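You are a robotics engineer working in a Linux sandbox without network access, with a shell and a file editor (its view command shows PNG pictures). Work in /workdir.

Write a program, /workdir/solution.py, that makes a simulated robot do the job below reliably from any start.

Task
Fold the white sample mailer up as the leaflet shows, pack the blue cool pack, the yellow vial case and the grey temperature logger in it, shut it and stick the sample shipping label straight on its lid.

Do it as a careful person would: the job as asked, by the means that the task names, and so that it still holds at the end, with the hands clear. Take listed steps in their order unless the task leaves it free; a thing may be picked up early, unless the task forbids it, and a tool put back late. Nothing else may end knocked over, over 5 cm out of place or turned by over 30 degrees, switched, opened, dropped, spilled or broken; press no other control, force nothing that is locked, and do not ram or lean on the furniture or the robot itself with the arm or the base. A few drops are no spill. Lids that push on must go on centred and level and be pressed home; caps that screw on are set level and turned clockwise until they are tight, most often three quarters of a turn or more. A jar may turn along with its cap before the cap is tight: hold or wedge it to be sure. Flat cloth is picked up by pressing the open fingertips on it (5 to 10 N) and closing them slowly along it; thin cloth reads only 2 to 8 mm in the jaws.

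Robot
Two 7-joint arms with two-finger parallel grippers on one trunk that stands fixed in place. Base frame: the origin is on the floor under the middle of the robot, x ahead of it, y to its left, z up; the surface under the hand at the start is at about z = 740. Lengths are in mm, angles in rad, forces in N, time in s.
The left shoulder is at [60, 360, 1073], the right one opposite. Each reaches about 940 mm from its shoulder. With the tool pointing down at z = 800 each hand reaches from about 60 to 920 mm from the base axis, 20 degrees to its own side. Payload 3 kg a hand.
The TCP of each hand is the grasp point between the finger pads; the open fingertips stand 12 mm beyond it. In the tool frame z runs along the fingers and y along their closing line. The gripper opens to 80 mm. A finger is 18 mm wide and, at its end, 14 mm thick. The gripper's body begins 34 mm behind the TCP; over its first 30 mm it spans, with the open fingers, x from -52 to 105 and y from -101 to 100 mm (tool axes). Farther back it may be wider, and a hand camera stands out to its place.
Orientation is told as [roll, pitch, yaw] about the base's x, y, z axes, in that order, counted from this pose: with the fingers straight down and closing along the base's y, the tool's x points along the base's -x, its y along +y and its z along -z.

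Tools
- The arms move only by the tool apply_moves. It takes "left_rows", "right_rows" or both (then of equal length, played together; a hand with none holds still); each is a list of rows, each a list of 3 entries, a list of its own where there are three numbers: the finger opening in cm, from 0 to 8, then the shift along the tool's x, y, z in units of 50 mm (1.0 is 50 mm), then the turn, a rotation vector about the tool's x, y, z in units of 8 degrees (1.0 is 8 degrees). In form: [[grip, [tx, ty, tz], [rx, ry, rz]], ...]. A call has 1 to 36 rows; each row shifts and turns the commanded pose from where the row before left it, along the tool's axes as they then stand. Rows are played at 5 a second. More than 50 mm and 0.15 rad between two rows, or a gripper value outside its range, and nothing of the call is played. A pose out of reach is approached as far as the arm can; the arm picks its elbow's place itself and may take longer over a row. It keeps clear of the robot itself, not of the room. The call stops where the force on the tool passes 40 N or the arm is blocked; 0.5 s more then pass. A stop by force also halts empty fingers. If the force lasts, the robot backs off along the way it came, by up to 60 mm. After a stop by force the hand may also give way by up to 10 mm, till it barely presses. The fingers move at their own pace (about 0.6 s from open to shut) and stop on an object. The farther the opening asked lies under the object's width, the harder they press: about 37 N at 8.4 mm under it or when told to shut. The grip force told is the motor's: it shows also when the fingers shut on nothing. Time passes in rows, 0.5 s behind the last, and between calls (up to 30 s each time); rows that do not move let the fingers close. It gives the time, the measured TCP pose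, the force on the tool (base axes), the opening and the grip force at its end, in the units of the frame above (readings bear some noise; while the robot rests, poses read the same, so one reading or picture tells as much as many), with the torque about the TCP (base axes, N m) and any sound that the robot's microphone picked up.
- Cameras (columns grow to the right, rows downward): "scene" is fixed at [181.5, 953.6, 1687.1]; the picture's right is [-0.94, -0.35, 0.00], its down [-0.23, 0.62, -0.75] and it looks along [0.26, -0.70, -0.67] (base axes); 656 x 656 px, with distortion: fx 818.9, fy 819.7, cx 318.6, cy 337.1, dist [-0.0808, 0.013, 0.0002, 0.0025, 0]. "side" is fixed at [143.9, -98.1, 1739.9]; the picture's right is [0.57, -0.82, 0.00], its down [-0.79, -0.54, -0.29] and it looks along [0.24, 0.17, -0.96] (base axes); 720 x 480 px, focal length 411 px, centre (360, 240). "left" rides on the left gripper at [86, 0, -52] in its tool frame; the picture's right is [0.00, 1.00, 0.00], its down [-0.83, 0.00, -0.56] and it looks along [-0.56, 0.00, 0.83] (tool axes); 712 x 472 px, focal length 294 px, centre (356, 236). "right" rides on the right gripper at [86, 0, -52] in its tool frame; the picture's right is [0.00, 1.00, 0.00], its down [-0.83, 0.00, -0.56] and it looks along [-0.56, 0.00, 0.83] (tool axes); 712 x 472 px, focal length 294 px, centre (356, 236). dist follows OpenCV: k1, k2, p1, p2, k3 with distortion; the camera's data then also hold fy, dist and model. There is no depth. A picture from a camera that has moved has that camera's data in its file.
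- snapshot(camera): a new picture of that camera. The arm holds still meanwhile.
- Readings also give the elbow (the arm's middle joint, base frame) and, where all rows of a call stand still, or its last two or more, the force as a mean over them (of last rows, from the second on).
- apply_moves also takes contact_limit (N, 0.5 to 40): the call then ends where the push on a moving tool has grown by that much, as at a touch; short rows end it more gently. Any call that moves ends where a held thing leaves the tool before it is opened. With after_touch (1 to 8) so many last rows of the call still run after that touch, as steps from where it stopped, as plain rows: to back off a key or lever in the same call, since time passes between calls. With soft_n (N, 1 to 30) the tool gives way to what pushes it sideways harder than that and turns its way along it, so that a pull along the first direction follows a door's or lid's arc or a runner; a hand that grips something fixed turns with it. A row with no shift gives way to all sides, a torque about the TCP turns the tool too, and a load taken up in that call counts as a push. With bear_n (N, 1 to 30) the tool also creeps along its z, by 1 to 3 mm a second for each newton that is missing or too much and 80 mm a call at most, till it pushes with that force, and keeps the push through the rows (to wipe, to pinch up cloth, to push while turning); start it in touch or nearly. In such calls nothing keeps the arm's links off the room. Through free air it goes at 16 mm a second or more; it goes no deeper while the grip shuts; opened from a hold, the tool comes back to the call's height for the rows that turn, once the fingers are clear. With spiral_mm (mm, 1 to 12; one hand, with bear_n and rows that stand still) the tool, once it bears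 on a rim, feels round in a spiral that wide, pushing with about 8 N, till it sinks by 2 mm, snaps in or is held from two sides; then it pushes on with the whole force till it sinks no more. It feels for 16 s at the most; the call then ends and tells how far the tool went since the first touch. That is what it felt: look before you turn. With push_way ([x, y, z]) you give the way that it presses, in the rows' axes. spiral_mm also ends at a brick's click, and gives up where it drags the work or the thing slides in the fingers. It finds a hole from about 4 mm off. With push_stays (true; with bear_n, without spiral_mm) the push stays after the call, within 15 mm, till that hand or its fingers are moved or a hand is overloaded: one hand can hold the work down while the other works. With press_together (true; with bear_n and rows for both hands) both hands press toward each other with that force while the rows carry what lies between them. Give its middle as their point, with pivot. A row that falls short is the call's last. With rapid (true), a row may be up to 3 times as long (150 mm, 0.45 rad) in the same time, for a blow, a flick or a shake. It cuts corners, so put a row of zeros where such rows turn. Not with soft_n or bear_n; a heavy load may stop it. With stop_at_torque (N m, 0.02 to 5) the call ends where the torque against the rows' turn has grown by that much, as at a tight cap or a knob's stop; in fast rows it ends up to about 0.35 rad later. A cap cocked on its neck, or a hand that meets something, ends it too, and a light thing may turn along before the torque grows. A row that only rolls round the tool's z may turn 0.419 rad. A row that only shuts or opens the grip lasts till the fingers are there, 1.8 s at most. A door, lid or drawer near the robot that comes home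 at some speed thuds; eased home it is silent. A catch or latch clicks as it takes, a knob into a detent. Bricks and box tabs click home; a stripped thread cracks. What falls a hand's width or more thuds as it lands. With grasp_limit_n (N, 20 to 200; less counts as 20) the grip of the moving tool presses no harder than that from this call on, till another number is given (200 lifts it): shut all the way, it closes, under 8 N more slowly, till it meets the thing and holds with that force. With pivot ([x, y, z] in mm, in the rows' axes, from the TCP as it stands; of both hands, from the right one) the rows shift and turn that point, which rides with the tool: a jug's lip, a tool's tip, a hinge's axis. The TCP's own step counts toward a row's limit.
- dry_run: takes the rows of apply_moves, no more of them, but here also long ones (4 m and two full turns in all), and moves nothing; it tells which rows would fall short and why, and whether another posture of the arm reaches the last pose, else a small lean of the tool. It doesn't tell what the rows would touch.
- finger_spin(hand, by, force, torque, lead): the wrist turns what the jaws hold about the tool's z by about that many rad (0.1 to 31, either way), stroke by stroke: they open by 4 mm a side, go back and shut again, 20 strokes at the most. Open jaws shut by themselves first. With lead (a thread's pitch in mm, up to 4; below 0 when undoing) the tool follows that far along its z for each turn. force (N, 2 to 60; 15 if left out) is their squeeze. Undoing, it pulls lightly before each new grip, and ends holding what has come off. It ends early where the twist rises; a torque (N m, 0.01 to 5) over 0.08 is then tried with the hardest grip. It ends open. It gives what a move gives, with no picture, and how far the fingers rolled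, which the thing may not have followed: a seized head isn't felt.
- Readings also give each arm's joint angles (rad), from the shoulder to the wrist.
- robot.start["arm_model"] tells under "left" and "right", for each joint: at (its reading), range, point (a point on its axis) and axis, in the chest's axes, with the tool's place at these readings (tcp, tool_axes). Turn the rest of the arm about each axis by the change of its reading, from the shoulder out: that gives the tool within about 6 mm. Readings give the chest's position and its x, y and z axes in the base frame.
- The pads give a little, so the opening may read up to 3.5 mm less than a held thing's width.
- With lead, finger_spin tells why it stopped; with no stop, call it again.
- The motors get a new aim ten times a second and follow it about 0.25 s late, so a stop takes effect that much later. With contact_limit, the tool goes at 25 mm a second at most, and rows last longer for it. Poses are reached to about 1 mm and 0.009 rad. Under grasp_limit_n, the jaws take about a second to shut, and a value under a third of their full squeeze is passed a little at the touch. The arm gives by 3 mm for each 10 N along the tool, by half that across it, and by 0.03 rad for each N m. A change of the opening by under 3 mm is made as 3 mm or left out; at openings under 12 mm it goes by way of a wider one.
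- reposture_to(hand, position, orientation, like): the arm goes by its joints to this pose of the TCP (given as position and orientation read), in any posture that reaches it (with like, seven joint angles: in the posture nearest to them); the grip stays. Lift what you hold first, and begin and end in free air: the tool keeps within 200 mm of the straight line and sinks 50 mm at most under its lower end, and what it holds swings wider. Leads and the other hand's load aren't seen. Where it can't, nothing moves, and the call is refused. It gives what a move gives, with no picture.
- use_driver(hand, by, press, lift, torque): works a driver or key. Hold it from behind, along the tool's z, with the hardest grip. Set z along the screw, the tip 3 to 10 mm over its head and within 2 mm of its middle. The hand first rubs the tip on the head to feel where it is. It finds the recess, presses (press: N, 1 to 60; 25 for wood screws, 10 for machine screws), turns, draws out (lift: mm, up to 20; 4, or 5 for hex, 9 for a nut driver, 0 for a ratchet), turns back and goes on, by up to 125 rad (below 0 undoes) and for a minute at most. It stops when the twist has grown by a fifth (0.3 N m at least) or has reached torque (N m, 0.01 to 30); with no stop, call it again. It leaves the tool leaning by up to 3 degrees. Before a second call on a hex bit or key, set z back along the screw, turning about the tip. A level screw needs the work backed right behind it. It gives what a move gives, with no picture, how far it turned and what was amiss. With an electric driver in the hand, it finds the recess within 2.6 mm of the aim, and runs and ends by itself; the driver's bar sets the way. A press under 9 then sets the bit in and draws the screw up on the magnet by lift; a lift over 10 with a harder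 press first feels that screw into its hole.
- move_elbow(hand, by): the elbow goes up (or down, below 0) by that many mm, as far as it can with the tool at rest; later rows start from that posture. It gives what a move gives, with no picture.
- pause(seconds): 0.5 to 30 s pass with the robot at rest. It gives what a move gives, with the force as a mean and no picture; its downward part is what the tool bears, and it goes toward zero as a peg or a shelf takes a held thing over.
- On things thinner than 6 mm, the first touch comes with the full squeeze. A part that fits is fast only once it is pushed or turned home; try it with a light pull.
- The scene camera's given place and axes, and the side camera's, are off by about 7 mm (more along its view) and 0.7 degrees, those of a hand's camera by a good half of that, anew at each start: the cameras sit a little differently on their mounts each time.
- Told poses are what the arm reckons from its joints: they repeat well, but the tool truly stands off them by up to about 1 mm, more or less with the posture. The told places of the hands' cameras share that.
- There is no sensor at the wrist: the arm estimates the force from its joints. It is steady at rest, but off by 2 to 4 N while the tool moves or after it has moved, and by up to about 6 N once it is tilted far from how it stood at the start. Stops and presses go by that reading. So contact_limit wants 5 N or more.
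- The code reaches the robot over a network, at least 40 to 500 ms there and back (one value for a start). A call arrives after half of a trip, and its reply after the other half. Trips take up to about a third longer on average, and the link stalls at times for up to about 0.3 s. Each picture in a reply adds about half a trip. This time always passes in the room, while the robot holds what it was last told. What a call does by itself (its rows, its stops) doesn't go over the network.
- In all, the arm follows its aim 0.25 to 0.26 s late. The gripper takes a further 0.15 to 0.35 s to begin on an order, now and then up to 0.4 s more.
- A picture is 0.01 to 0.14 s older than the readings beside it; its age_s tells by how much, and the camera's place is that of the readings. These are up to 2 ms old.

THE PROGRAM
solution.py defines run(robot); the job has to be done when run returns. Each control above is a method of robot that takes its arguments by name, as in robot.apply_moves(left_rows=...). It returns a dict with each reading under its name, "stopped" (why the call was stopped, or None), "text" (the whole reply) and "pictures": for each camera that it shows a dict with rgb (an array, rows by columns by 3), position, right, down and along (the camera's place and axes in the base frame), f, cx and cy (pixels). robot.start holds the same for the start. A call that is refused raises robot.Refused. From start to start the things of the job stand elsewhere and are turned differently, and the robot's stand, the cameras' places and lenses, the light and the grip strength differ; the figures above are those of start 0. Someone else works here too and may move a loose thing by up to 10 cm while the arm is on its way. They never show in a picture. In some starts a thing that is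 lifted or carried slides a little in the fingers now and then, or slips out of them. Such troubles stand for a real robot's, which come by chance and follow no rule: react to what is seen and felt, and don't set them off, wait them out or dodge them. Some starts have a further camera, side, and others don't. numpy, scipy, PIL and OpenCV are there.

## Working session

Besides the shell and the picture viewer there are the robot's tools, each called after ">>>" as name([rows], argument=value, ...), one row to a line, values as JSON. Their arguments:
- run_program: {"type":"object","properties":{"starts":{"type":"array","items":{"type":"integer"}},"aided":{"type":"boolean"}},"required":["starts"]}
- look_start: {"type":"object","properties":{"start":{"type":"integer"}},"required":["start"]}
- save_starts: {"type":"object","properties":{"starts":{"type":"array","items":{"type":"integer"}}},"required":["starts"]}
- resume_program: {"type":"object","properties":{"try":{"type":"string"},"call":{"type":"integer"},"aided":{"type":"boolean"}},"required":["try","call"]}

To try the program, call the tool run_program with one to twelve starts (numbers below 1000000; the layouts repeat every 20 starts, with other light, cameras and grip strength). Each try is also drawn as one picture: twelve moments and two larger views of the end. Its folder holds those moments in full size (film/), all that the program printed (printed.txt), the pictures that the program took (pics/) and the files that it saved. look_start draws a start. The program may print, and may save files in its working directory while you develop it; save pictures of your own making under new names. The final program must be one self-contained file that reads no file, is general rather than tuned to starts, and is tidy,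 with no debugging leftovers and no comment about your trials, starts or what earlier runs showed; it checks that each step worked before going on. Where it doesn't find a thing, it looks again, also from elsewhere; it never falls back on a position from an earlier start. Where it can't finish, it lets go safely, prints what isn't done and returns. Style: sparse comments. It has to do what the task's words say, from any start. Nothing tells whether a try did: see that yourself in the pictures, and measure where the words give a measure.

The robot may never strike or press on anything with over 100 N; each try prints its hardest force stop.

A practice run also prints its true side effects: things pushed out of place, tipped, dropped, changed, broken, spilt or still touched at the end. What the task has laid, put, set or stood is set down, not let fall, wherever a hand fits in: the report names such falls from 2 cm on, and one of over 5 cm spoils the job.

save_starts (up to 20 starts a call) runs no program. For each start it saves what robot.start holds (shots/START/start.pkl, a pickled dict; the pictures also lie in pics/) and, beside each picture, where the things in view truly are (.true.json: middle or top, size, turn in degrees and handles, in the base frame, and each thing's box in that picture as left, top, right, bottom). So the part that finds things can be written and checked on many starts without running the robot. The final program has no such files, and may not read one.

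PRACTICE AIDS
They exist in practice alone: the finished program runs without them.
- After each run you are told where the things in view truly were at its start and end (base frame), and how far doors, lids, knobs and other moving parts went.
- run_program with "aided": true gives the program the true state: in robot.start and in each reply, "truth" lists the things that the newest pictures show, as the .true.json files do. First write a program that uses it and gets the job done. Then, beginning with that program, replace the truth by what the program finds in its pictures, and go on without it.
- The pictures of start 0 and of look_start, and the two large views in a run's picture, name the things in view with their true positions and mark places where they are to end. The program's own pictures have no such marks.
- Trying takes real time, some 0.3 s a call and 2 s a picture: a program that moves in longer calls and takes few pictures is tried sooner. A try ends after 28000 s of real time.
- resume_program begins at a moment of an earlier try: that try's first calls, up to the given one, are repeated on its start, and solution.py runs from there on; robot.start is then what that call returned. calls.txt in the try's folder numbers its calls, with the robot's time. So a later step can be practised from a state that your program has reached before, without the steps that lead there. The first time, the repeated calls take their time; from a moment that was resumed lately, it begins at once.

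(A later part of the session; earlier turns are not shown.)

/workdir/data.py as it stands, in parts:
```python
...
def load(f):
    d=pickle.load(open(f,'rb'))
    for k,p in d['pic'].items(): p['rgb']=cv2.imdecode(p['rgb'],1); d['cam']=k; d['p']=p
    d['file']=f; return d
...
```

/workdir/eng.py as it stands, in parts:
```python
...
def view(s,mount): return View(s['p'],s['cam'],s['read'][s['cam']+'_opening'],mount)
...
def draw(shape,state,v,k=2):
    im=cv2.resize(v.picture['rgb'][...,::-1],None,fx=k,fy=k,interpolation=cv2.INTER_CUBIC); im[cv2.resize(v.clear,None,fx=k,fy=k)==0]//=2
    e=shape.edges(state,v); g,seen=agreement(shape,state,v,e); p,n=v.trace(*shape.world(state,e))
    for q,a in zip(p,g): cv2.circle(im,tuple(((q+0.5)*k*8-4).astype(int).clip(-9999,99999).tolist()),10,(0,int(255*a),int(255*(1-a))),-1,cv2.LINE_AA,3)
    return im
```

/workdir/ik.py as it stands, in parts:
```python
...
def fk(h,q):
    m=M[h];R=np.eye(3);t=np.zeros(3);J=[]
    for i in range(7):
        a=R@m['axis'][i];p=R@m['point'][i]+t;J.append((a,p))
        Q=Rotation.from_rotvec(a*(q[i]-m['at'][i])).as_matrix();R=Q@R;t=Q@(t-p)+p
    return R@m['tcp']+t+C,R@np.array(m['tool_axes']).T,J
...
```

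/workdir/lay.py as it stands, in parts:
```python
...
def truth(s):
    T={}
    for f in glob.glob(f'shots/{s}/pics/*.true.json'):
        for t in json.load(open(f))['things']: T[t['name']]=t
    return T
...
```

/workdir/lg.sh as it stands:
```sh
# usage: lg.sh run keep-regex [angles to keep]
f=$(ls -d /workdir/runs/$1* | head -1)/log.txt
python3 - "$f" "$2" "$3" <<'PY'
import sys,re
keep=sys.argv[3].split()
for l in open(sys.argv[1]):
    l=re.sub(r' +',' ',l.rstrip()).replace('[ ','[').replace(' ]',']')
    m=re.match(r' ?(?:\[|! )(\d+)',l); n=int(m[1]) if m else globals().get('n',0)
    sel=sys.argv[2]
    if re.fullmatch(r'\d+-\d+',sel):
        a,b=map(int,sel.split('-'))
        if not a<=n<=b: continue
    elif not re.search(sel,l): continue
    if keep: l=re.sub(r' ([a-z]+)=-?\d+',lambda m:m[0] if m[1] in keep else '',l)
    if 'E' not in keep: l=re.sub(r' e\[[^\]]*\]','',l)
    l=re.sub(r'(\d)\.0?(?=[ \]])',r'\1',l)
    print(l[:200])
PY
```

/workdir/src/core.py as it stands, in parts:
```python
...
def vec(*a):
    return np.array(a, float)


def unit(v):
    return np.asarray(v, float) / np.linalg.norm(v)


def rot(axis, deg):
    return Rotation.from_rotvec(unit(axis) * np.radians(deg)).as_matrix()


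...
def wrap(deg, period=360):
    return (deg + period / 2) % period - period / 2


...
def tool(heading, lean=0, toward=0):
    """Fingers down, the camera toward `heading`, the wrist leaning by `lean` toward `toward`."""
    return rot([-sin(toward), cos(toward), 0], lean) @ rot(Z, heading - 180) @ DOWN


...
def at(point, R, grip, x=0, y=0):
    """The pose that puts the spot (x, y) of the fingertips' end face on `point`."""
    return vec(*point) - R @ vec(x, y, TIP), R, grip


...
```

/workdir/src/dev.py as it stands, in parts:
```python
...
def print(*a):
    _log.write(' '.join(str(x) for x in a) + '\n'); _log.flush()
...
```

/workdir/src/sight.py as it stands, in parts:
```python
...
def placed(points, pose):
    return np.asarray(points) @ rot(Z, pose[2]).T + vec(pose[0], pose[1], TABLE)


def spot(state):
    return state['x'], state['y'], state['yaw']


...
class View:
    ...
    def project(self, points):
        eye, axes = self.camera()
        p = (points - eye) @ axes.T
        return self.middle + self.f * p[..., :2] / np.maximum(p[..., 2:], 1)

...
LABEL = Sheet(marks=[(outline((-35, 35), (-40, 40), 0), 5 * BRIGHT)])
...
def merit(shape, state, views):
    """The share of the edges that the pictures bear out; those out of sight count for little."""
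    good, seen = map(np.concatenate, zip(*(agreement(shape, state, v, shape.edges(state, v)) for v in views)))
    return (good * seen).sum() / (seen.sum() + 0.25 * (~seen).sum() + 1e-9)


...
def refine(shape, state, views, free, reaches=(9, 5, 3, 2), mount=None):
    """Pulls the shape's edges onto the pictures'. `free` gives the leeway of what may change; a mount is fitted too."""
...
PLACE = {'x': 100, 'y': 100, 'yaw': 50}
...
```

```bash
cd /workdir; ./lg.sh 078_start5 "17-34" "E"; ./lg.sh 078_start12 "17-34" "E"; cat lay.py | head -20; python3 - <<'E'
from lay import truth
for s in range(20):
    T=truth(s); l=T['sample shipping label']; print(s,l['centre'],l['yaw'])
E
```

```text
[17 survey:729] r[330.9 -59.4 311.8] e[0.9 0.6 -0.5] F[1 2 -2] g80 | box [3.7 -66.4 1] y6 t0
SURVEY 301.85384013657506 [409 -113.1 -83.8] start [394.9 0 -90] home [554.9 95 -90] mount [-2.1 0.6 2.1 -0.2 0.3 0.3] [-2 0 3.1 0.3 0.2 -0.3]
STEP 0 label call 17
[18 peel_label:1424] l[-280.2 -19.9 222] e[-0.2 0.1 -0.3] F[0 0 0] g80 | box [3.7 -66.4 1] y6 t0 LAB[273.7 28.6 75] y23 t0 z[74 76]
[19 peel_label:1426] r[0.4 -19.6 202.2] e[0.4 0.4 -0.1] F[1 0 -1] g80 | box [-285.3 18.1 1] y-17.2 t0 LAB[0.3 -0.9 75] y-0 t0 z[74 76]
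 ink 0.39
 ink 0.30
[21 fly:290] r[1.5 -20.6 279.8] e[0.4 -0.4 -0.2] F[1 0 0] g80 | box [-284.7 16.8 1] y-17 t0 LAB[0.9 -1.4 75] y-0 t0 z[74 76]
 refused 21 reposture_to it found no way there; nothing moved peel_label act
 fly 23 r 1.4 -0.4 -1.6 2.7 2.4 0.2 1.6 -> 1 -0.7 -1 2.6 2.4 -0.4 1.7 peel_label act
[25 fly:301] r[-0.2 -57.1 114.5] e[-0.2 1.4 0.7] F[-1 1 -1] g32 | box [-284.7 16.8 1] y-17 t0 LAB[0.9 -1.4 75] y-0 t0 z[74 76]
[26 peel_label:1434] r[0 -34.4 87.8] e[0 0.1 -0] F[-1 -1 0] g32 | box [-284.7 16.8 1] y-17 t0 LAB[0.9 -1.4 75] y-0 t0 z[74 76]
[27 peel_label:1435] r[-0.2 -35.3 90.1] e[-0.2 0.3 -0.7] F[-2 0 1] g3 | box [-284.7 16.8 1] y-17 t0 LAB[0.9 6.2 80] y-1 t1 z[75 85]
[28 stroke:204] r[0.7 -64.3 168.6] e[0.7 -0.8 -0.2] F[0 1 -1] g0 | box [-284.7 16.8 1] y-17 t0 LAB[1 -31.9 132] y-0 t50 z[102 163]
Q [1.1 -0.4 -1.3 2.7 2.4 0.1 1.7]
[29 fly:290] r[502.1 -109 279.6] e[0.6 -0.6 -0.4] F[-1 0 -4] g0 | box [208 -145.9 1] y6 t0 LAB[490 -79.9 242] y23 t51 z[212 273]
 refused 29 reposture_to it found no way there; nothing moved inspect_label act
 refused 30 reposture_to it found no way there; nothing moved inspect_label act
 refused 31 reposture_to it found no way there; nothing moved inspect_label act
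 ! 33 right hand OOR: row 5 (row 5: joint 5, 7 at its end (1 is at the shoulder); short by 27 mm and 0.035 rad)
[33 fly:301] Jr5:-0.02 r[339.2 -70.6 280.2] e[179.2 -38.1 138.7] F[0 0 -2] g0 | box [208 -145.9 1] y6 t0 LAB[334 -35.9 247] y12 t45 z[219 276]
TROUBLE out of reach, approached as far as the arm can: row 5 (row 5: joint 5, 7 at its end (1 is at the shoulder); short by 27 mm and 0.035 rad)
[17 survey:729] r[330.7 -59.8 312.6] e[0.7 0.2 0.3] F[1 0 -1] g80 | box [-3.1 -80.7 1] y3 t0
SURVEY 250.85119524658074 [387.8 -8.8 -87.2] start [343.9 70 -90] home [478.9 190 -90] mount [2.7 2.2 -0.5 0.4 -0.3 -0.2] [5.8 0.9 -0.6 0.2 -0.5 0.2]
STEP 0 label call 17
[18 peel_label:1424] l[-279.9 -19.2 222.3] e[0.1 0.8 -0] F[1 -1 1] g80 | box [-3.1 -80.7 1] y3 t0 LAB[244.9 38.3 75] y9 t0 z[74 76]
[19 peel_label:1426] r[-0 -18.9 202.4] e[-0 1.1 0.1] F[1 -1 -1] g80 | box [-262.4 -76.3 1] y-6.5 t0 LAB[1.8 0.1 75] y-1 t0 z[74 76]
 ink 0.35
 ink 0.28
[21 fly:290] r[-2.1 -19 280] e[-0 -0.7 0] F[1 1 -1] g80 | box [-264.2 -77.2 1] y-6.2 t0 LAB[-0.4 0.7 75] y-0 t0 z[74 76]
 fly 22 r 2.1 1 -1.4 2.8 2.5 0.6 -3 -> 2.6 0.9 -2 2.9 1.8 0.5 -2.7 peel_label act
[24 fly:301] r[-0.2 -58.7 113.6] e[-0.2 -0.2 -0.2] F[1 1 1] g32 | box [-264.2 -77.2 1] y-6.2 t0 LAB[-0.4 0.7 75] y-0 t0 z[74 76]
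[25 peel_label:1434] r[0.1 -34.8 88] e[0.1 -0.3 0.2] F[2 0 0] g32 | box [-264.2 -77.2 1] y-6.2 t0 LAB[-0.4 0.7 75] y-0 t0 z[74 76]
[26 peel_label:1435] r[-0.2 -33.4 94.4] e[-0.2 2.2 3.6] F[2 10 11] g0 | box [-264.2 -77.2 1] y-6.2 t0 LAB[0.1 3.6 84] y-0 t0 z[75 93]
[27 stroke:204] r[-0.4 -64.5 168.8] e[-0.4 -1 -0] F[1 1 0] g0 | box [-264.2 -77.2 1] y-6.2 t0 LAB[-0.5 -37.8 138] y-0 t50 z[107 168]
Q [2.3 0.9 -1.6 2.9 2.4 0.6 -3]
[28 fly:290] r[458 -35.7 279.7] e[0.4 -0.5 -0.3] F[2 1 1] g0 | box [199 -90.9 1] y3 t0 LAB[454 -8.9 248] y9 t51 z[217 279]
 fly 29 r 1.1 0.6 0 1.9 -1.6 0.9 0.9 -> 1 -0 -0.1 2.4 -1.6 0.7 0.6 inspect_label act
[31 fly:301] r[159.9 -33.2 141.6] e[-0.1 -0.7 0.1] F[1 1 1] g0 | box [199 -90.9 1] y3 t0 LAB[160 1.1 118] y0 t35 z[94 141]
[32 inspect_label:1444] l[59.6 10.2 247.1] e[-0.4 0.2 -0.2] F[-1 -1 1] g80 | box [199 -90.9 1] y3 t0 LAB[161 1.1 117] y0 t37 z[93 141]
INSPECT [2.2 -0.7 -3.7] 0.7696681007200077
Q [1 0.3 -0.1 2.4 -1.8 0.8 1]
import json,glob,pickle,numpy as np,cv2
def truth(s):
    T={}
    for f in glob.glob(f'shots/{s}/pics/*.true.json'):
        for t in json.load(open(f))['things']: T[t['name']]=t
    return T
OUT=[(-142,-113),(142,-113),(142,-58),(216,-53),(216,53),(142,58),(142,113),(82,114),(131,165),(131,200),(82,220),(77,275),(-77,275),(-82,220),(-131,200),(-131,165),(-82,114),(-142,113),(-142,58),(-216,53),(-216,-53),(-142,-58)]
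if __name__=='__main__':
    tiles=[]
    for s in range(20):
        T=truth(s);im=np.full((300,380,3),255,np.uint8);k=1/3.2
        px=lambda P:np.stack([190-P[:,1]*k,300-(P[:,0]-150)*k],1).astype(np.int32)
        def poly(t,P,col):
            a=np.radians(t['yaw']);R=np.array([[np.cos(a),-np.sin(a)],[np.sin(a),np.cos(a)]])
            cv2.polylines(im,[px(np.array(P)@R.T+t.get('centre',t.get('top'))[:2])],True,col,1)
        for x in range(200,1100,100): cv2.line(im,(0,int(300-(x-150)*k)),(380,int(300-(x-150)*k)),(235,235,235) if x!=500 else (200,255,200))
        cv2.line(im,(190,0),(190,300),(200,255,200))
        for n,t in T.items():
            if n=='white sample mailer': poly(t,OUT,(0,0,0))
            elif 'pivot' not in t and 'size' in t and 'yaw' in t:
0 [551.0, -265.0, 815.0] -123.0
1 [793.0, -368.0, 815.0] -89.0
2 [591.0, -346.0, 815.0] -115.0
3 [709.0, -341.0, 815.0] -67.0
4 [699.0, -197.0, 815.0] -102.0
5 [504.0, -383.0, 815.0] -67.0
6 [690.0, -371.0, 815.0] -94.0
7 [585.0, -297.0, 815.0] -121.0
8 [683.0, -377.0, 815.0] -75.0
9 [644.0, -321.0, 815.0] -123.0
10 [661.0, -286.0, 815.0] -67.0
11 [649.0, -354.0, 815.0] -106.0
12 [507.0, -257.0, 815.0] -81.0
13 [635.0, -350.0, 815.0] -67.0
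14 [602.0, -366.0, 815.0] -66.0
15 [775.0, -297.0, 815.0] -116.0
16 [654.0, -437.0, 815.0] -64.0
17 [666.0, -287.0, 815.0] -73.0
18 [671.0, -290.0, 815.0] -65.0
19 [618.0, -394.0, 815.0] -78.0
```

```bash
cd /workdir; cat data.py eng.py | head -40; grep -n "LABEL\b" src/sight.py; grep -n "class Label" -A32 src/sight.py; ls runs/078_start12 runs/078_start12/pics | head -40
```

```text
import pickle,glob,cv2,numpy as np
def load(f):
    d=pickle.load(open(f,'rb'))
    for k,p in d['pic'].items(): p['rgb']=cv2.imdecode(p['rgb'],1); d['cam']=k; d['p']=p
    d['file']=f; return d
def shots(run): return [load(f) for f in sorted(glob.glob(f'/workdir/runs/{run}*/shot*.pkl'))]
from data import *
exec(open('/workdir/src/core.py').read()+open('/workdir/src/sight.py').read())
np.set_printoptions(precision=2,suppress=True,linewidth=200)
M=Mailer(); FLAT={n:0.0 for n in M.crease}
def view(s,mount): return View(s['p'],s['cam'],s['read'][s['cam']+'_opening'],mount)
def tpose(t): return dict(x=t['centre'][0],y=t['centre'][1],yaw=t['yaw'])
def draw(shape,state,v,k=2):
    im=cv2.resize(v.picture['rgb'][...,::-1],None,fx=k,fy=k,interpolation=cv2.INTER_CUBIC); im[cv2.resize(v.clear,None,fx=k,fy=k)==0]//=2
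    e=shape.edges(state,v); g,seen=agreement(shape,state,v,e); p,n=v.trace(*shape.world(state,e))
    for q,a in zip(p,g): cv2.circle(im,tuple(((q+0.5)*k*8-4).astype(int).clip(-9999,99999).tolist()),10,(0,int(255*a),int(255*(1-a))),-1,cv2.LINE_AA,3)
    return im
128:LABEL = Sheet(marks=[(outline((-35, 35), (-40, 40), 0), 5 * BRIGHT)])
runs/078_start12:
calls.txt
film
film.png
log.txt
pics
printed.txt
shot0002.pkl
shot0003.pkl
shot0005.pkl
shot0007.pkl
shot0009.pkl
shot0012.pkl
shot0014.pkl
shot0016.pkl
shot0020.pkl
shot0033.pkl
solution.py
states.pkl

runs/078_start12/pics:
000_left.json
000_left.png
000_right.json
000_right.png
000_scene.json
000_scene.png
000_side.json
000_side.png
002_left.json
002_left.png
003_right.json
003_right.png
006_left.json
006_left.png
008_left.json
008_left.png
011_left.json
011_left.png
015_right.json
```

```bash
cd /workdir; cat src/sight.py
```

```text
BRIGHT, WARM = vec(1, 1, 1) / 3, vec(1, -0.7, -0.3)
BLUE, YELLOW, GREEN = vec(-1, 0, 1), vec(0.5, 0.5, -1), vec(-1.2, 2, -0.8)


def placed(points, pose):
    return np.asarray(points) @ rot(Z, pose[2]).T + vec(pose[0], pose[1], TABLE)


def spot(state):
    return state['x'], state['y'], state['yaw']


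def outline(u, v, z):
    return vec(*[(u[i], v[j], z) for i, j in ((0, 0), (1, 0), (1, 1), (0, 1), (0, 0))])


def along(line, step):
    """Evenly spread spots on a polyline, each with the line's direction there."""
    spots, ways = [], []
    for a, b in zip(line, line[1:]):
        n = max(1, int(np.linalg.norm(b - a) / step))
        spots += [a + (b - a) * (k + 0.5) / n for k in range(n)]
        ways += [unit(b - a)] * n
    return vec(*spots), vec(*ways)


class View:
    """A hand camera's picture, as the logarithm of its colours, with the fingers masked."""

    def __init__(self, picture, hand, opening, mount):
        self.hand, self.picture, self.mount = hand, picture, mount
        self.log = np.log(cv2.GaussianBlur(picture['rgb'].astype('f4'), (0, 0), 0.8) + 6)
        self.f, self.middle = picture['f'], vec(picture['cx'], picture['cy']) - 0.5
        self.clear = np.zeros(self.log.shape[:2], 'u1')
        self.clear[3:-3, 3:-3] = 1
        to_camera = vec((0, 1, 0), (-0.83, 0, -0.56), (-0.56, 0, 0.83))
        for s in (-1, 1):
            finger = vec(*[(x, s * (opening / 2 + y), z) for x in (-16, 16) for y, z in ((-7, 19), (20, 19), (-7, -45), (38, -45), (34, -20))])
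            p = (finger - vec(86, 0, -52)) @ to_camera.T
            cv2.fillConvexPoly(self.clear, cv2.convexHull((self.middle + self.f * p[:, :2] / p[:, 2:]).astype('i4')), 0)

    def camera(self):
        axes, mount = vec(*[self.picture[k] for k in ('right', 'down', 'along')]), self.mount[self.hand]
        return self.picture['position'] + mount[:3] @ axes, Rotation.from_rotvec(np.radians(mount[3:])).as_matrix() @ axes

    def project(self, points):
        eye, axes = self.camera()
        p = (points - eye) @ axes.T
        return self.middle + self.f * p[..., :2] / np.maximum(p[..., 2:], 1)

    def trace(self, points, ways):
        """Where edge spots fall in the picture, and the unit normals there that point off their face."""
        p = self.project(points)
        t = self.project(points + ways) - p
        return p, t[..., ::-1] * (-1, 1) / (np.linalg.norm(t, axis=-1, keepdims=True) + 1e-9)

    def sample(self, image, p):
        flat = np.clip(p, -9, 9999).astype('f4').reshape(-1, p.shape[-2], 2)
        return cv2.remap(image, flat, None, cv2.INTER_LINEAR).reshape(p.shape[:-1] + image.shape[2:])

    def step(self, p, normal, reach):
        """The colour inside less the colour outside, or zero where the picture doesn't show both."""
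        inside, outside = p - reach * normal, p + reach * normal
        seen = self.sample(self.clear, inside) * self.sample(self.clear, outside)
        return (self.sample(self.log, inside) - self.sample(self.log, outside)) * seen[..., None], seen

    def ink(self, grid):
        """The share of a grid of spots, a millimetre apart, that shows fine dark print."""
        p = self.project(grid)
        dark = cv2.morphologyEx(self.sample(self.log, p) @ BRIGHT, cv2.MORPH_BLACKHAT, np.ones((15, 15))) > 0.12
        seen = self.sample(self.clear, p)
        return (dark * seen).sum() / (seen.sum() + 50)


class Edges(NamedTuple):
    """Spots on edges that run anticlockwise round their face, as the camera sees it."""
    part: np.ndarray
    spots: np.ndarray
    ways: np.ndarray
    signed: np.ndarray
    unsigned: np.ndarray

    def only(self, keep):
        return Edges(*(field[keep] for field in self))

    def response(self, step):
        return (step * self.signed).sum(-1) + self.unsigned * np.abs(step @ BRIGHT)


class Solid:
    """A rigid thing: a coloured box by its three ranges, outlines on it, and the size and colour of a patch on its top."""

    def __init__(self, ranges=None, colour=None, marks=(), patch=None):
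        self.ranges, self.colour, self.marks, self.patch = ranges, colour, marks, patch

    def edges(self, state, view):
        lines = list(self.marks)
        if self.colour is not None:
            eye = (view.camera()[0] - placed(0 * Z, spot(state))) @ rot(Z, state['yaw'])
            rim = outline(*self.ranges[:2], 0)
            for a, b in zip(rim, rim[1:]):
                z = 1 if np.cross(b - a, eye - a)[2] < -0.12 * eye[2] * np.linalg.norm(b - a) else self.ranges[2][1] - 1
                lines.append((vec(0.94 * a + 0.06 * b, 0.06 * a + 0.94 * b) + z * Z, self.colour))
        fields = []
        for line, colour in lines:
            spots, ways = along(line, max(np.ptp(line, axis=0).max() / 25, 5))
            fields.append((np.zeros(len(spots), int), spots, ways, np.tile(colour, (len(spots), 1)), np.zeros(len(spots))))
        return Edges(*map(np.concatenate, zip(*fields)))

    def world(self, state, edges):
        return placed(edges.spots, spot(state)), edges.ways @ rot(Z, state['yaw']).T


class Sheet(Solid):
    """A flat thing whose place is told in a slanting plane."""

    def world(self, state, edges):
        (origin, axes), R = state['plane'], rot(Z, state['yaw'])
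        return origin + (edges.spots @ R.T + (state['x'], state['y'], 0)) @ axes.T, edges.ways @ (axes @ R).T


ITEMS = {'cool pack': Solid(((-40.5, 40.5), (-24, 24), (0, 17)), 2 * BLUE, patch=(45, BLUE)),
         'vial case': Solid(((-35.5, 35.5), (-22.5, 22.5), (0, 18)), 2 * YELLOW, patch=(45, YELLOW)),
         'logger': Solid(((-32.5, 32.5), (-17.5, 17.5), (0, 16)), -3 * BRIGHT, [(outline((-26, 7), (-3, 11.5), 16), 2 * BRIGHT)], (12, GREEN))}
FEEDER = Solid(((-58, 58), (-12, 99), (0, 75)), -2 * BRIGHT, [(outline((-35, 35), (-40, 40), 75), 3 * BRIGHT)], (55, BRIGHT))
LABEL = Sheet(marks=[(outline((-35, 35), (-40, 40), 0), 5 * BRIGHT)])
LEAFLET = Solid(marks=[(vec((-210, 75, 150), (-210, 0, 2), (210, 0, 2), (210, 75, 150)), 9 * WARM + BRIGHT)])
BENCH = Solid(marks=[(vec((-480, 0, 0), (480, 0, 0)), vec(-1, 0, 3))])


def mailer_panels():
    """Each panel's parent, the two ends of its crease and its cut edges, on the flat blank."""
    panels = {'base': (None, None, []),
              'front': ('base', [(EAR_U, -HINGE_V), (-EAR_U, -HINGE_V)], [[(s * 11, -113.5), (s * EAR_U, -113.5)] for s in (-1, 1)]),
              'back': ('base', [(-EAR_U, HINGE_V), (EAR_U, HINGE_V)], []),
              'lid': ('back', [(-82, 114.4), (82, 114.4)], []),
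              'tuck': ('lid', [(-77, 224.1), (77, 224.1)], [[(s * u, v) for u, v in TUCK] for s in (-1, 1)])}
    for h, s in SIDE.items():
        def panel(parent, u, v0, v1, *cuts):
            return parent, [(s * u, v) for v in sorted((v0, v1))[::-s]], [[(s * a, b) for a, b in cut] for cut in cuts]
        for wall, t in (('front', -1), ('back', 1)):
            panels[f'{h} {wall} ear'] = panel(wall, EAR_U, t * 59.5, t * 112, [(u, t * v) for u, v in EAR])
        panels[h + ' wall'] = panel('base', HINGE_U, -HINGE_V, HINGE_V, *[[(HINGE_U, t * 57.5), (151.3, t * 57.5)] for t in (-1, 1)])
        panels[h + ' top'] = panel(h + ' wall', 151.3, -54, 54)
        panels[h + ' inner'] = panel(h + ' top', 158.2, -53.5, 53.5, [(158.2, -53.5), (213.3, -50.5), (213.3, 50.5), (158.2, 53.5)])
        panels[h + ' wing'] = panel('lid', 82, 116, 217, WING)
    return panels


EAR = [(EAR_U, 59.5), (142, 59.5), (142, 96), (117, 112), (EAR_U, 112)]
WING = [(82, 116), (100, 124), (115, 140), (131, 165), (131, 200), (82, 217)]
TUCK = [(77, 224.1), (77, 255), (71, 269.5), (57, 275.5), (0, 275.5)]


class Mailer:
    """The mailer as panels on creases; a state gives its place and each crease's angle."""

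    def __init__(self):
        self.panels = mailer_panels()
        self.names = list(self.panels)
        lift = lambda line: np.column_stack([line, np.full(len(line), CARD)])
        self.crease = {n: lift(crease) for n, (parent, crease, _) in self.panels.items() if parent}
        self.hull, rows = {}, []
        for k, (name, (parent, _, cuts)) in enumerate(self.panels.items()):
            lines = [(lift(cut), -1) for cut in cuts]
            lines += [(line, self.names.index(n)) for n, line in self.crease.items() if name in (n, self.panels[n][0])]
            outline = np.vstack([line for line, _ in lines])
            self.hull[name] = lift(cv2.convexHull(outline[:, :2].astype('f4'))[:, 0])
            for line, joint in lines:
                spots, ways = along(line, 7)
                ways *= np.sign(np.cross(spots - outline.mean(0), ways)[:, 2:])
                rows.append((np.full(len(spots), k), np.full(len(spots), joint), spots, ways))
        self.part, self.joint, self.spots, self.ways = map(np.concatenate, zip(*rows))

    def frames(self, state):
        turn, shift = [rot(Z, state['yaw'])], [vec(state['x'], state['y'], TABLE)]
        for name, (a, b) in self.crease.items():
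            parent, fold = self.names.index(self.panels[name][0]), rot(b - a, state[name])
            shift.append(shift[parent] + turn[parent] @ (a - fold @ a))
            turn.append(turn[parent] @ fold)
        return vec(*turn), vec(*shift)

    def world(self, state, edges):
        turn, shift = self.frames(state)
        return np.einsum('nij,nj->ni', turn[edges.part], edges.spots) + shift[edges.part], np.einsum('nij,nj->ni', turn[edges.part], edges.ways)

    def depth(self, state, eye, points):
        """For each point and panel, how far behind the point the sight line meets the panel."""
        behind = []
        for hull, turn, shift in zip(self.hull.values(), *self.frames(state)):
            start, ray = (eye - shift) @ turn, (points - eye) @ turn
            t = (CARD - start[2]) / (ray[:, 2] + 1e-9)
            hit = (start + t[:, None] * ray)[:, None] - hull
            inside = (np.cross(np.roll(hull, -1, 0) - hull, hit)[..., 2] > 0).all(1) & (t > 0)
            behind.append(np.where(inside, (t - 1) * np.linalg.norm(ray, axis=1), np.inf))
        return vec(*behind).T

    def edges(self, state, view):
        eye = view.camera()[0]
        turn, shift = self.frames(state)
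        ray = np.einsum('kj,kji->ki', eye - shift, turn)[self.part] - self.spots
        ray /= np.linalg.norm(ray, axis=1, keepdims=True)
        face, out, cut = np.sign(ray[:, 2:]), np.cross(self.ways, Z), self.joint < 0
        fold = np.where(cut, 0, vec(0, *[state[n] for n in self.crease])[self.joint])
        mitre = CARD * np.tan(np.radians(np.clip(fold, -90, 90) / 2))[:, None] * out
        core = cut & ((ray * out).sum(1) > 0.35)
        near = Edges(self.part, self.spots + face * (CARD * Z - mitre), face * self.ways, core[:, None] * BRIGHT * 3, ~core * 4.0)
        far = Edges(self.part, self.spots - face * CARD * Z, -face * self.ways, core[:, None] * BRIGHT * 3, 0.0 * core)
        edges = Edges(*map(np.concatenate, zip(near.only(cut | (np.abs(fold) > 25)), far.only(core))))
        points, ways = self.world(state, edges)
        side = np.cross(ways, eye - points)
        side /= np.linalg.norm(side, axis=1, keepdims=True)
        own = np.arange(len(self.names)) == edges.part[:, None]
        inner, outer = self.depth(state, eye, points - 2 * side), self.depth(state, eye, points + 4 * side)
        walled = [k for k, name in enumerate(self.names) if 'ear' in name and state[name.split()[0] + ' inner'] > 60]
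        hidden = ((np.minimum(inner, outer) < -4) & ~own).any(1) | np.isin(edges.part, walled)
        rim = np.isinf(outer).all(1) & np.isfinite(inner).any(1)
        return edges._replace(signed=edges.signed + rim[:, None] * WARM * 9).only(~hidden)


def agreement(shape, state, view, edges, slack=1):
    """How well each edge spot is borne out by the picture, from 0 to 1, and whether it is in sight."""
    p, normal = view.trace(*shape.world(state, edges))
    step, seen = view.step(p + span(-slack, slack, 1)[:, None, None] * normal, normal, 1.5)
    return np.tanh(np.clip(edges.response(step).max(0) * 1.6, 0, None)), seen.min(0) > 0


def merit(shape, state, views):
    """The share of the edges that the pictures bear out; those out of sight count for little."""
    good, seen = map(np.concatenate, zip(*(agreement(shape, state, v, shape.edges(state, v)) for v in views)))
    return (good * seen).sum() / (seen.sum() + 0.25 * (~seen).sum() + 1e-9)


def search(shape, state, views, reach, yaws, pitch, best):
    """The likeliest places of a shape within `reach` of the state's, for some changes of its turn."""
    xs, ys = (np.arange(-(r // pitch), r // pitch + 1) * pitch for r in reach)
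    shifts = np.stack(np.meshgrid(xs, ys, [0], indexing='ij'), -1).reshape(-1, 1, 3)
    score, centre = np.zeros((len(yaws), len(shifts))), vec(state['x'], state['y'], 0)
    for view in views:
        edges = shape.edges(state, view)
        edges = edges.only(slice(None, None, len(edges.part) // 130 + 1))
        points, ways = shape.world(state, edges)
        wide = np.clip(0.8 * pitch * view.f / np.linalg.norm(points.mean(0) - view.camera()[0]), 2.5, 9)
        for k, yaw in enumerate(yaws):
            R = rot(Z, yaw)
            step, seen = view.step(*view.trace((points - centre) @ R.T + centre + shifts, ways @ R.T), wide)
            score[k] += (np.tanh(edges.response(step)) - 0.25 * seen).mean(1)
    score = score.reshape(len(yaws), len(xs), len(ys))
    peaks = np.argwhere(score == maximum_filter(score, 5))
    peaks = peaks[np.argsort(-score[tuple(peaks.T)])[:best]]
    return [{**state, 'x': state['x'] + xs[i], 'y': state['y'] + ys[j], 'yaw': state['yaw'] + yaws[k]} for k, i, j in peaks]


def refine(shape, state, views, free, reaches=(9, 5, 3, 2), mount=None):
    """Pulls the shape's edges onto the pictures'. `free` gives the leeway of what may change; a mount is fitted too."""
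    hands = HANDS if mount else ()
    leeway = vec(*free.values(), *[4, 4, 7, 0.5, 0.5, 0.5] * len(hands))
    x = vec(*[state[k] for k in free], *[m for h in hands for m in mount[h]])
    prior = np.where(np.arange(len(x)) < len(free), x, 0)

    def take(x):
        for k, h in enumerate(hands):
            mount[h] = x[len(free):].reshape(-1, 6)[k]
        return {**state, **dict(zip(free, x))}

    for reach in reaches:
        now, matches = take(x), []
        for view in views:
            edges = shape.edges(now, view)
            p, normal = view.trace(*shape.world(now, edges))
            offsets = np.arange(-reach - 0.5, reach + 1, 0.5)
            step, seen = view.step(p + offsets[:, None, None] * normal, normal, 1.2)
            response = edges.response(step)
            peak = np.pad((response[1:-1] >= response[2:]) & (response[1:-1] > response[:-2]), ((1, 1), (0, 0)))
            worth = peak * np.tanh(2 * response) * np.exp(-0.7 * (offsets[:, None] / reach) ** 2)
            weight = worth.max(0) * seen.min(0)
            matches.append((view, edges, p + offsets[worth.argmax(0), None] * normal, normal, weight * (weight > 0.15)))

        def misses(x):
            now = take(x)
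            return np.concatenate([((v.project(shape.world(now, e)[0]) - goal) * n).sum(1) for v, e, goal, n, _ in matches])

        base, miss = np.concatenate([m[-1] for m in matches]), misses(x)
        J = vec(*[(misses(x + 0.05 * e) - miss) / 0.05 for e in np.eye(len(x))]).T
        change = 0 * x
        for scale in reach * vec(1, 0.6, 0.4, 0.3, 0.3):
            w = 0.1 * base / (1 + ((miss + J @ change) / scale) ** 2) ** 2
            change = np.linalg.solve(J.T @ (w[:, None] * J) + np.diag(leeway ** -2), (prior - x) / leeway ** 2 - J.T @ (w * miss))
        x = x + change
    return take(x)


PLACE = {'x': 100, 'y': 100, 'yaw': 50}


def locate(shape, state, views, reach, yaws, pitch=7, best=6):
    found = [refine(shape, s, views, PLACE) for s in [state] + search(shape, state, views, reach, yaws, pitch, best)]
    return max(((merit(shape, s, views), s) for s in found), key=lambda pair: pair[0])


def patches(shape, view, edge):
    """The places on the bench where a solid's patch of colour stands out most."""
    (size, colour), pitch = shape.patch, 4
    spots = np.stack(np.meshgrid(np.arange(edge, edge + 500, pitch), np.arange(-650, 650, pitch), [TABLE + shape.ranges[2][1]]), -1)[:, :, 0]
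    p, n = view.project(spots), size // pitch | 1
    tint, seen = view.sample(view.log, p) @ colour, view.sample(view.clear, p).astype(float)
    mean = lambda n: cv2.blur(tint * seen, (n, n)) / (cv2.blur(seen, (n, n)) + 0.05)
    score = seen * (mean(n) - mean(3 * n))
    peaks = (score == maximum_filter(score, 15)) & (score > 0.15)
    return spots[peaks][np.argsort(-score[peaks])[:3], :2]


def discover(shape, views, edge):
    """A solid's likeliest place in any one of the pictures, with its merit."""
    found = [locate(shape, dict(x=x, y=y, yaw=0), [view], (24, 24), np.arange(0, 360, 12), 6, 2) for view in views for x, y in patches(shape, view, edge)]
    return max(found, key=lambda pair: pair[0], default=(0, None))
```

```bash
cd /workdir; cat > t12.py <<'E'
from eng import *
import sys
def label_pose(u, v, z, grip=0): return at((u, v, z), tool(0,58,-90), grip)
SAG,HANGING=rot(X,-37),vec(0,32.4,-24)
tiles=[]
for f in sorted(glob.glob('runs/*/shot*.pkl')):
    if not any(f.startswith('runs/'+a) for a in sys.argv[1:]): continue
    d=pickle.load(open(f,'rb'))
    if 'inspect_label' not in d.get('stack',()): continue
    s=load(f); v=view(s,s['mount']); fr=s['frame']; A=rot(Z,fr[2])
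    plane=(placed(label_pose(160,-22,135)[0]+HANGING,fr),A@SAG)
    found=[refine(LABEL,dict(x=x,y=y,yaw=yaw,plane=plane),[v],PLACE) for x in (0,-8,8) for y in (0,-8,8) for yaw in (0,-10,10)]
    best=max(found,key=lambda st:merit(LABEL,st,[v]))
    t=s['truth'].get('sample shipping label')
    print(f,vec(*spot(best)),round(merit(LABEL,best,[v]),2),'truth',(vec(*t['centre'])-plane[0])@plane[1],wrap(t['yaw']-fr[2]).round(1) if hasattr(wrap(t['yaw']-fr[2]),'round') else wrap(t['yaw']-fr[2]),t['tilt'])
    im=draw(LABEL,best,v,2); c=(v.project(plane[0][None])[0]*2).astype(int); tiles.append(im[max(0,c[1]-170):c[1]+170,c[0]-190:c[0]+190])
tiles=[cv2.resize(t,(380,340)) for t in tiles[-8:]]
while len(tiles)%4: tiles.append(0*tiles[0])
cv2.imwrite('v/a.png',np.vstack([np.hstack(tiles[i:i+4]) for i in range(0,len(tiles),4)]))
E
python3 t12.py 06 07
```

```text
runs/067_start1/shot0404.pkl [ 0.06 -0.69  1.14] 0.94 truth [-1.66 -1.14  1.  ] 0.6 38
runs/068_start22/shot0493.pkl [1.74 2.56 0.37] 0.9 truth [0.42 1.18 1.49] 0.3 37
runs/068_start28/shot0489.pkl [ 3.02  1.3  -2.04] 0.92 truth [0.21 1.47 2.96] -0.5 37
runs/076_start40/shot0516.pkl [-0.11 -0.64  0.02] 0.95 truth [ 1.26 -1.07 -0.21] 0.2 37
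runs/078_start12/shot0033.pkl [ 2.16 -0.69 -3.74] 0.77 truth [1.   1.25 0.3 ] 0.0 37
```

View /workdir/v/a.png

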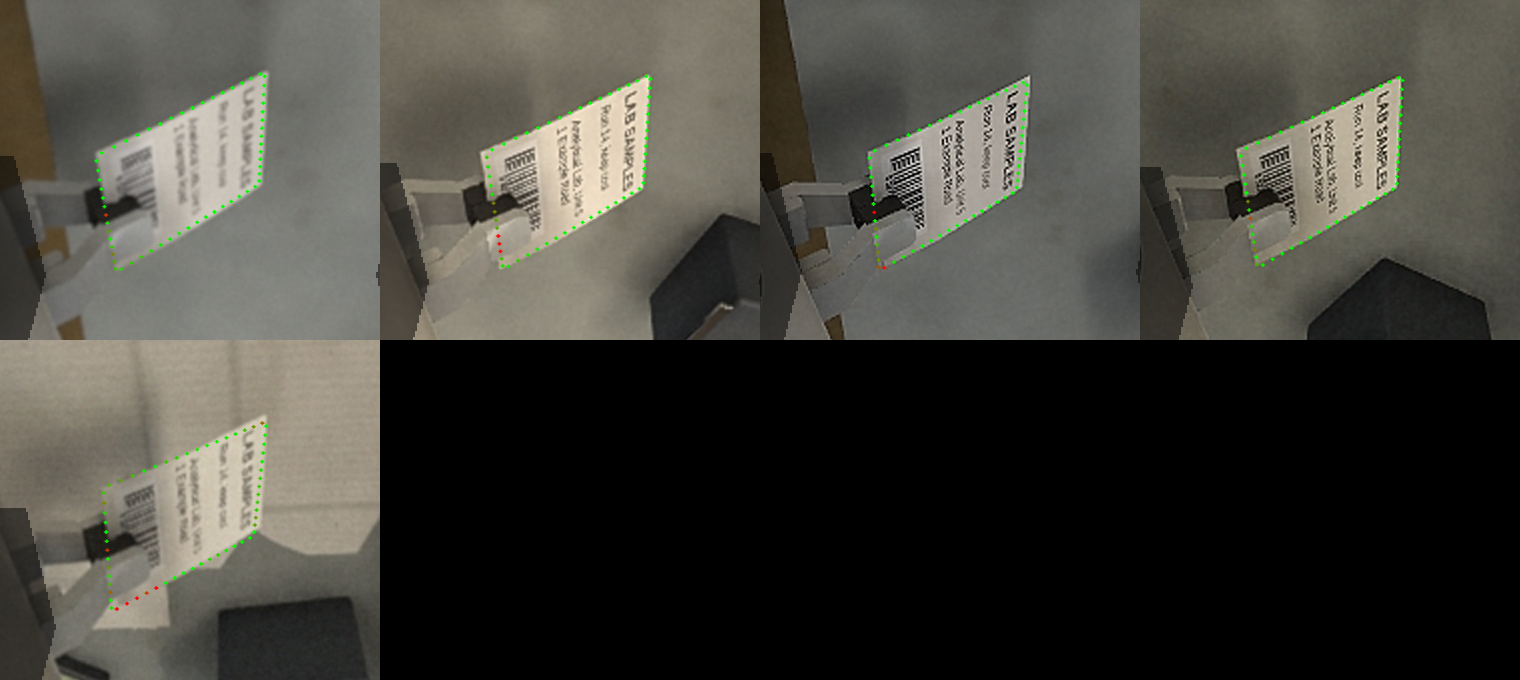

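```bash
cd /workdir; cat > k3.py <<'E'
from ik import *
def dev(a,b,h='right'):
    P=vec(*[fk(h,a+(b-a)*t)[0] for t in np.linspace(0,1,41)]); d=unit(P[-1]-P[0]); t=np.clip((P-P[0])@d,0,np.linalg.norm(P[-1]-P[0]))
    return np.linalg.norm(P-P[0]-t[:,None]*d,axis=1).max().round(), (min(P[0,2],P[-1,2])-P[:,2].min()).round()
if __name__=='__main__':
    print(dev(vec(1.0,-0.7,-1.0,2.6,2.4,-0.3,1.7),vec(1.0,0,-0.1,2.4,-1.6,0.7,0.6)))
    print(dev(vec(2.5,0.9,-2,2.9,2,0.5,-2.8),vec(1.0,0,-0.1,2.4,-1.6,0.7,0.6)))
    n=vec(0.27,0,0.1,2.2,0,0.92,0.4)
    print(fk('right',n)[0])
    for q in (vec(1.0,-0.7,-1.0,2.6,2.4,-0.3,1.7),vec(2.5,0.9,-2,2.9,2,0.5,-2.8),vec(1.0,0,-0.1,2.4,-1.6,0.7,0.6)): print(fk('right',q)[0],dev(q,n))
E
python3 k3.py; grep -h "fly\|refused" runs/077*/log.txt | cut -c1-150; sed -n 28,34p runs/078_start5/calls.txt | cut -c1-300
```

```text
(np.float64(191.0), np.float64(0.0))
(np.float64(215.0), np.float64(201.0))
[ 557.86 -166.89 1024.64]
[ 454.74 -385.16 1008.69] (np.float64(187.0), np.float64(0.0))
[ 452.3  -282.86 1005.07] (np.float64(221.0), np.float64(207.0))
[ 453.31   29.32 1004.32] (np.float64(14.0), np.float64(0.0))
[21 t=54 fly:290] r[ -1.9 -19.8 279.8] e[ 0.2 -0.6 -0.2] F[ 0  0 -1] g80 | box [-263.9  -78.3    1. ] y-6.2 t0 LAB[-0.1 -0.3 75. ] y-0 t0 z[74. 76.] 
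  fly 22 r 1.2 -0.3 -1.1 3.0 -2.9 0.7 1.2 -> 0.7 -0.6 -0.6 2.9 -2.5 0.3 0.6 peel_label act
[24 t=61 fly:301] Jr5:-0.00 r[ -0.6 -65.6 153.2] e[-0.6 -0.2 51.7] F[3 1 0] g30 | box [-263.9  -78.3    1. ] y-6.2 t0 LAB[-0.1 -0.3 75. ] y-0 t0 z[74.
[21 t=45 fly:290] r[ -0.5 -20.7 280.1] e[ 0.1 -0.2  0.1] F[-1  3 -1] g80 | box [-272.7  -34.6    1. ] y-28.4 t0 LAB[ 1.2 -1.7 75. ] y-0 t0 z[74. 76.] 
  fly 22 r -1.5 0.5 1.3 2.6 2.3 0.4 1.5 -> -1.9 0.7 1.8 2.4 2.6 -0.1 1.3 peel_label act
[24 t=52 fly:301] r[ -0.6 -64.8 101.7] e[-0.6  0.6  0.2] F[ 1  1 -1] g30 | box [-272.7  -34.6    1. ] y-28.4 t0 LAB[ 1.2 -1.7 75. ] y-0 t0 z[74. 76.] 
[21 t=50 fly:290] r[  1.  -20.8 279.8] e[-0.2 -0.8 -0.2] F[ 0  1 -2] g80 | box [-285.    16.9    1. ] y-17.1 t0 LAB[ 0.6 -1.4 75. ] y-0 t0 z[74. 76.] 
  fly 22 r 1.0 -0.8 -1.6 2.8 2.4 0.2 1.1 -> 0.8 -0.8 -1.0 2.7 2.6 -0.1 1.3 peel_label act
[24 t=56 fly:301] r[ -1.2 -65.8 102. ] e[-1.2 -0.4  0.5] F[-2  1 -1] g30 | box [-285.    16.9    1. ] y-17.1 t0 LAB[ 0.6 -1.4 75. ] y-0 t0 z[74. 76.] 
28 61.7 s apply_moves
29 64.3 s apply_moves
```

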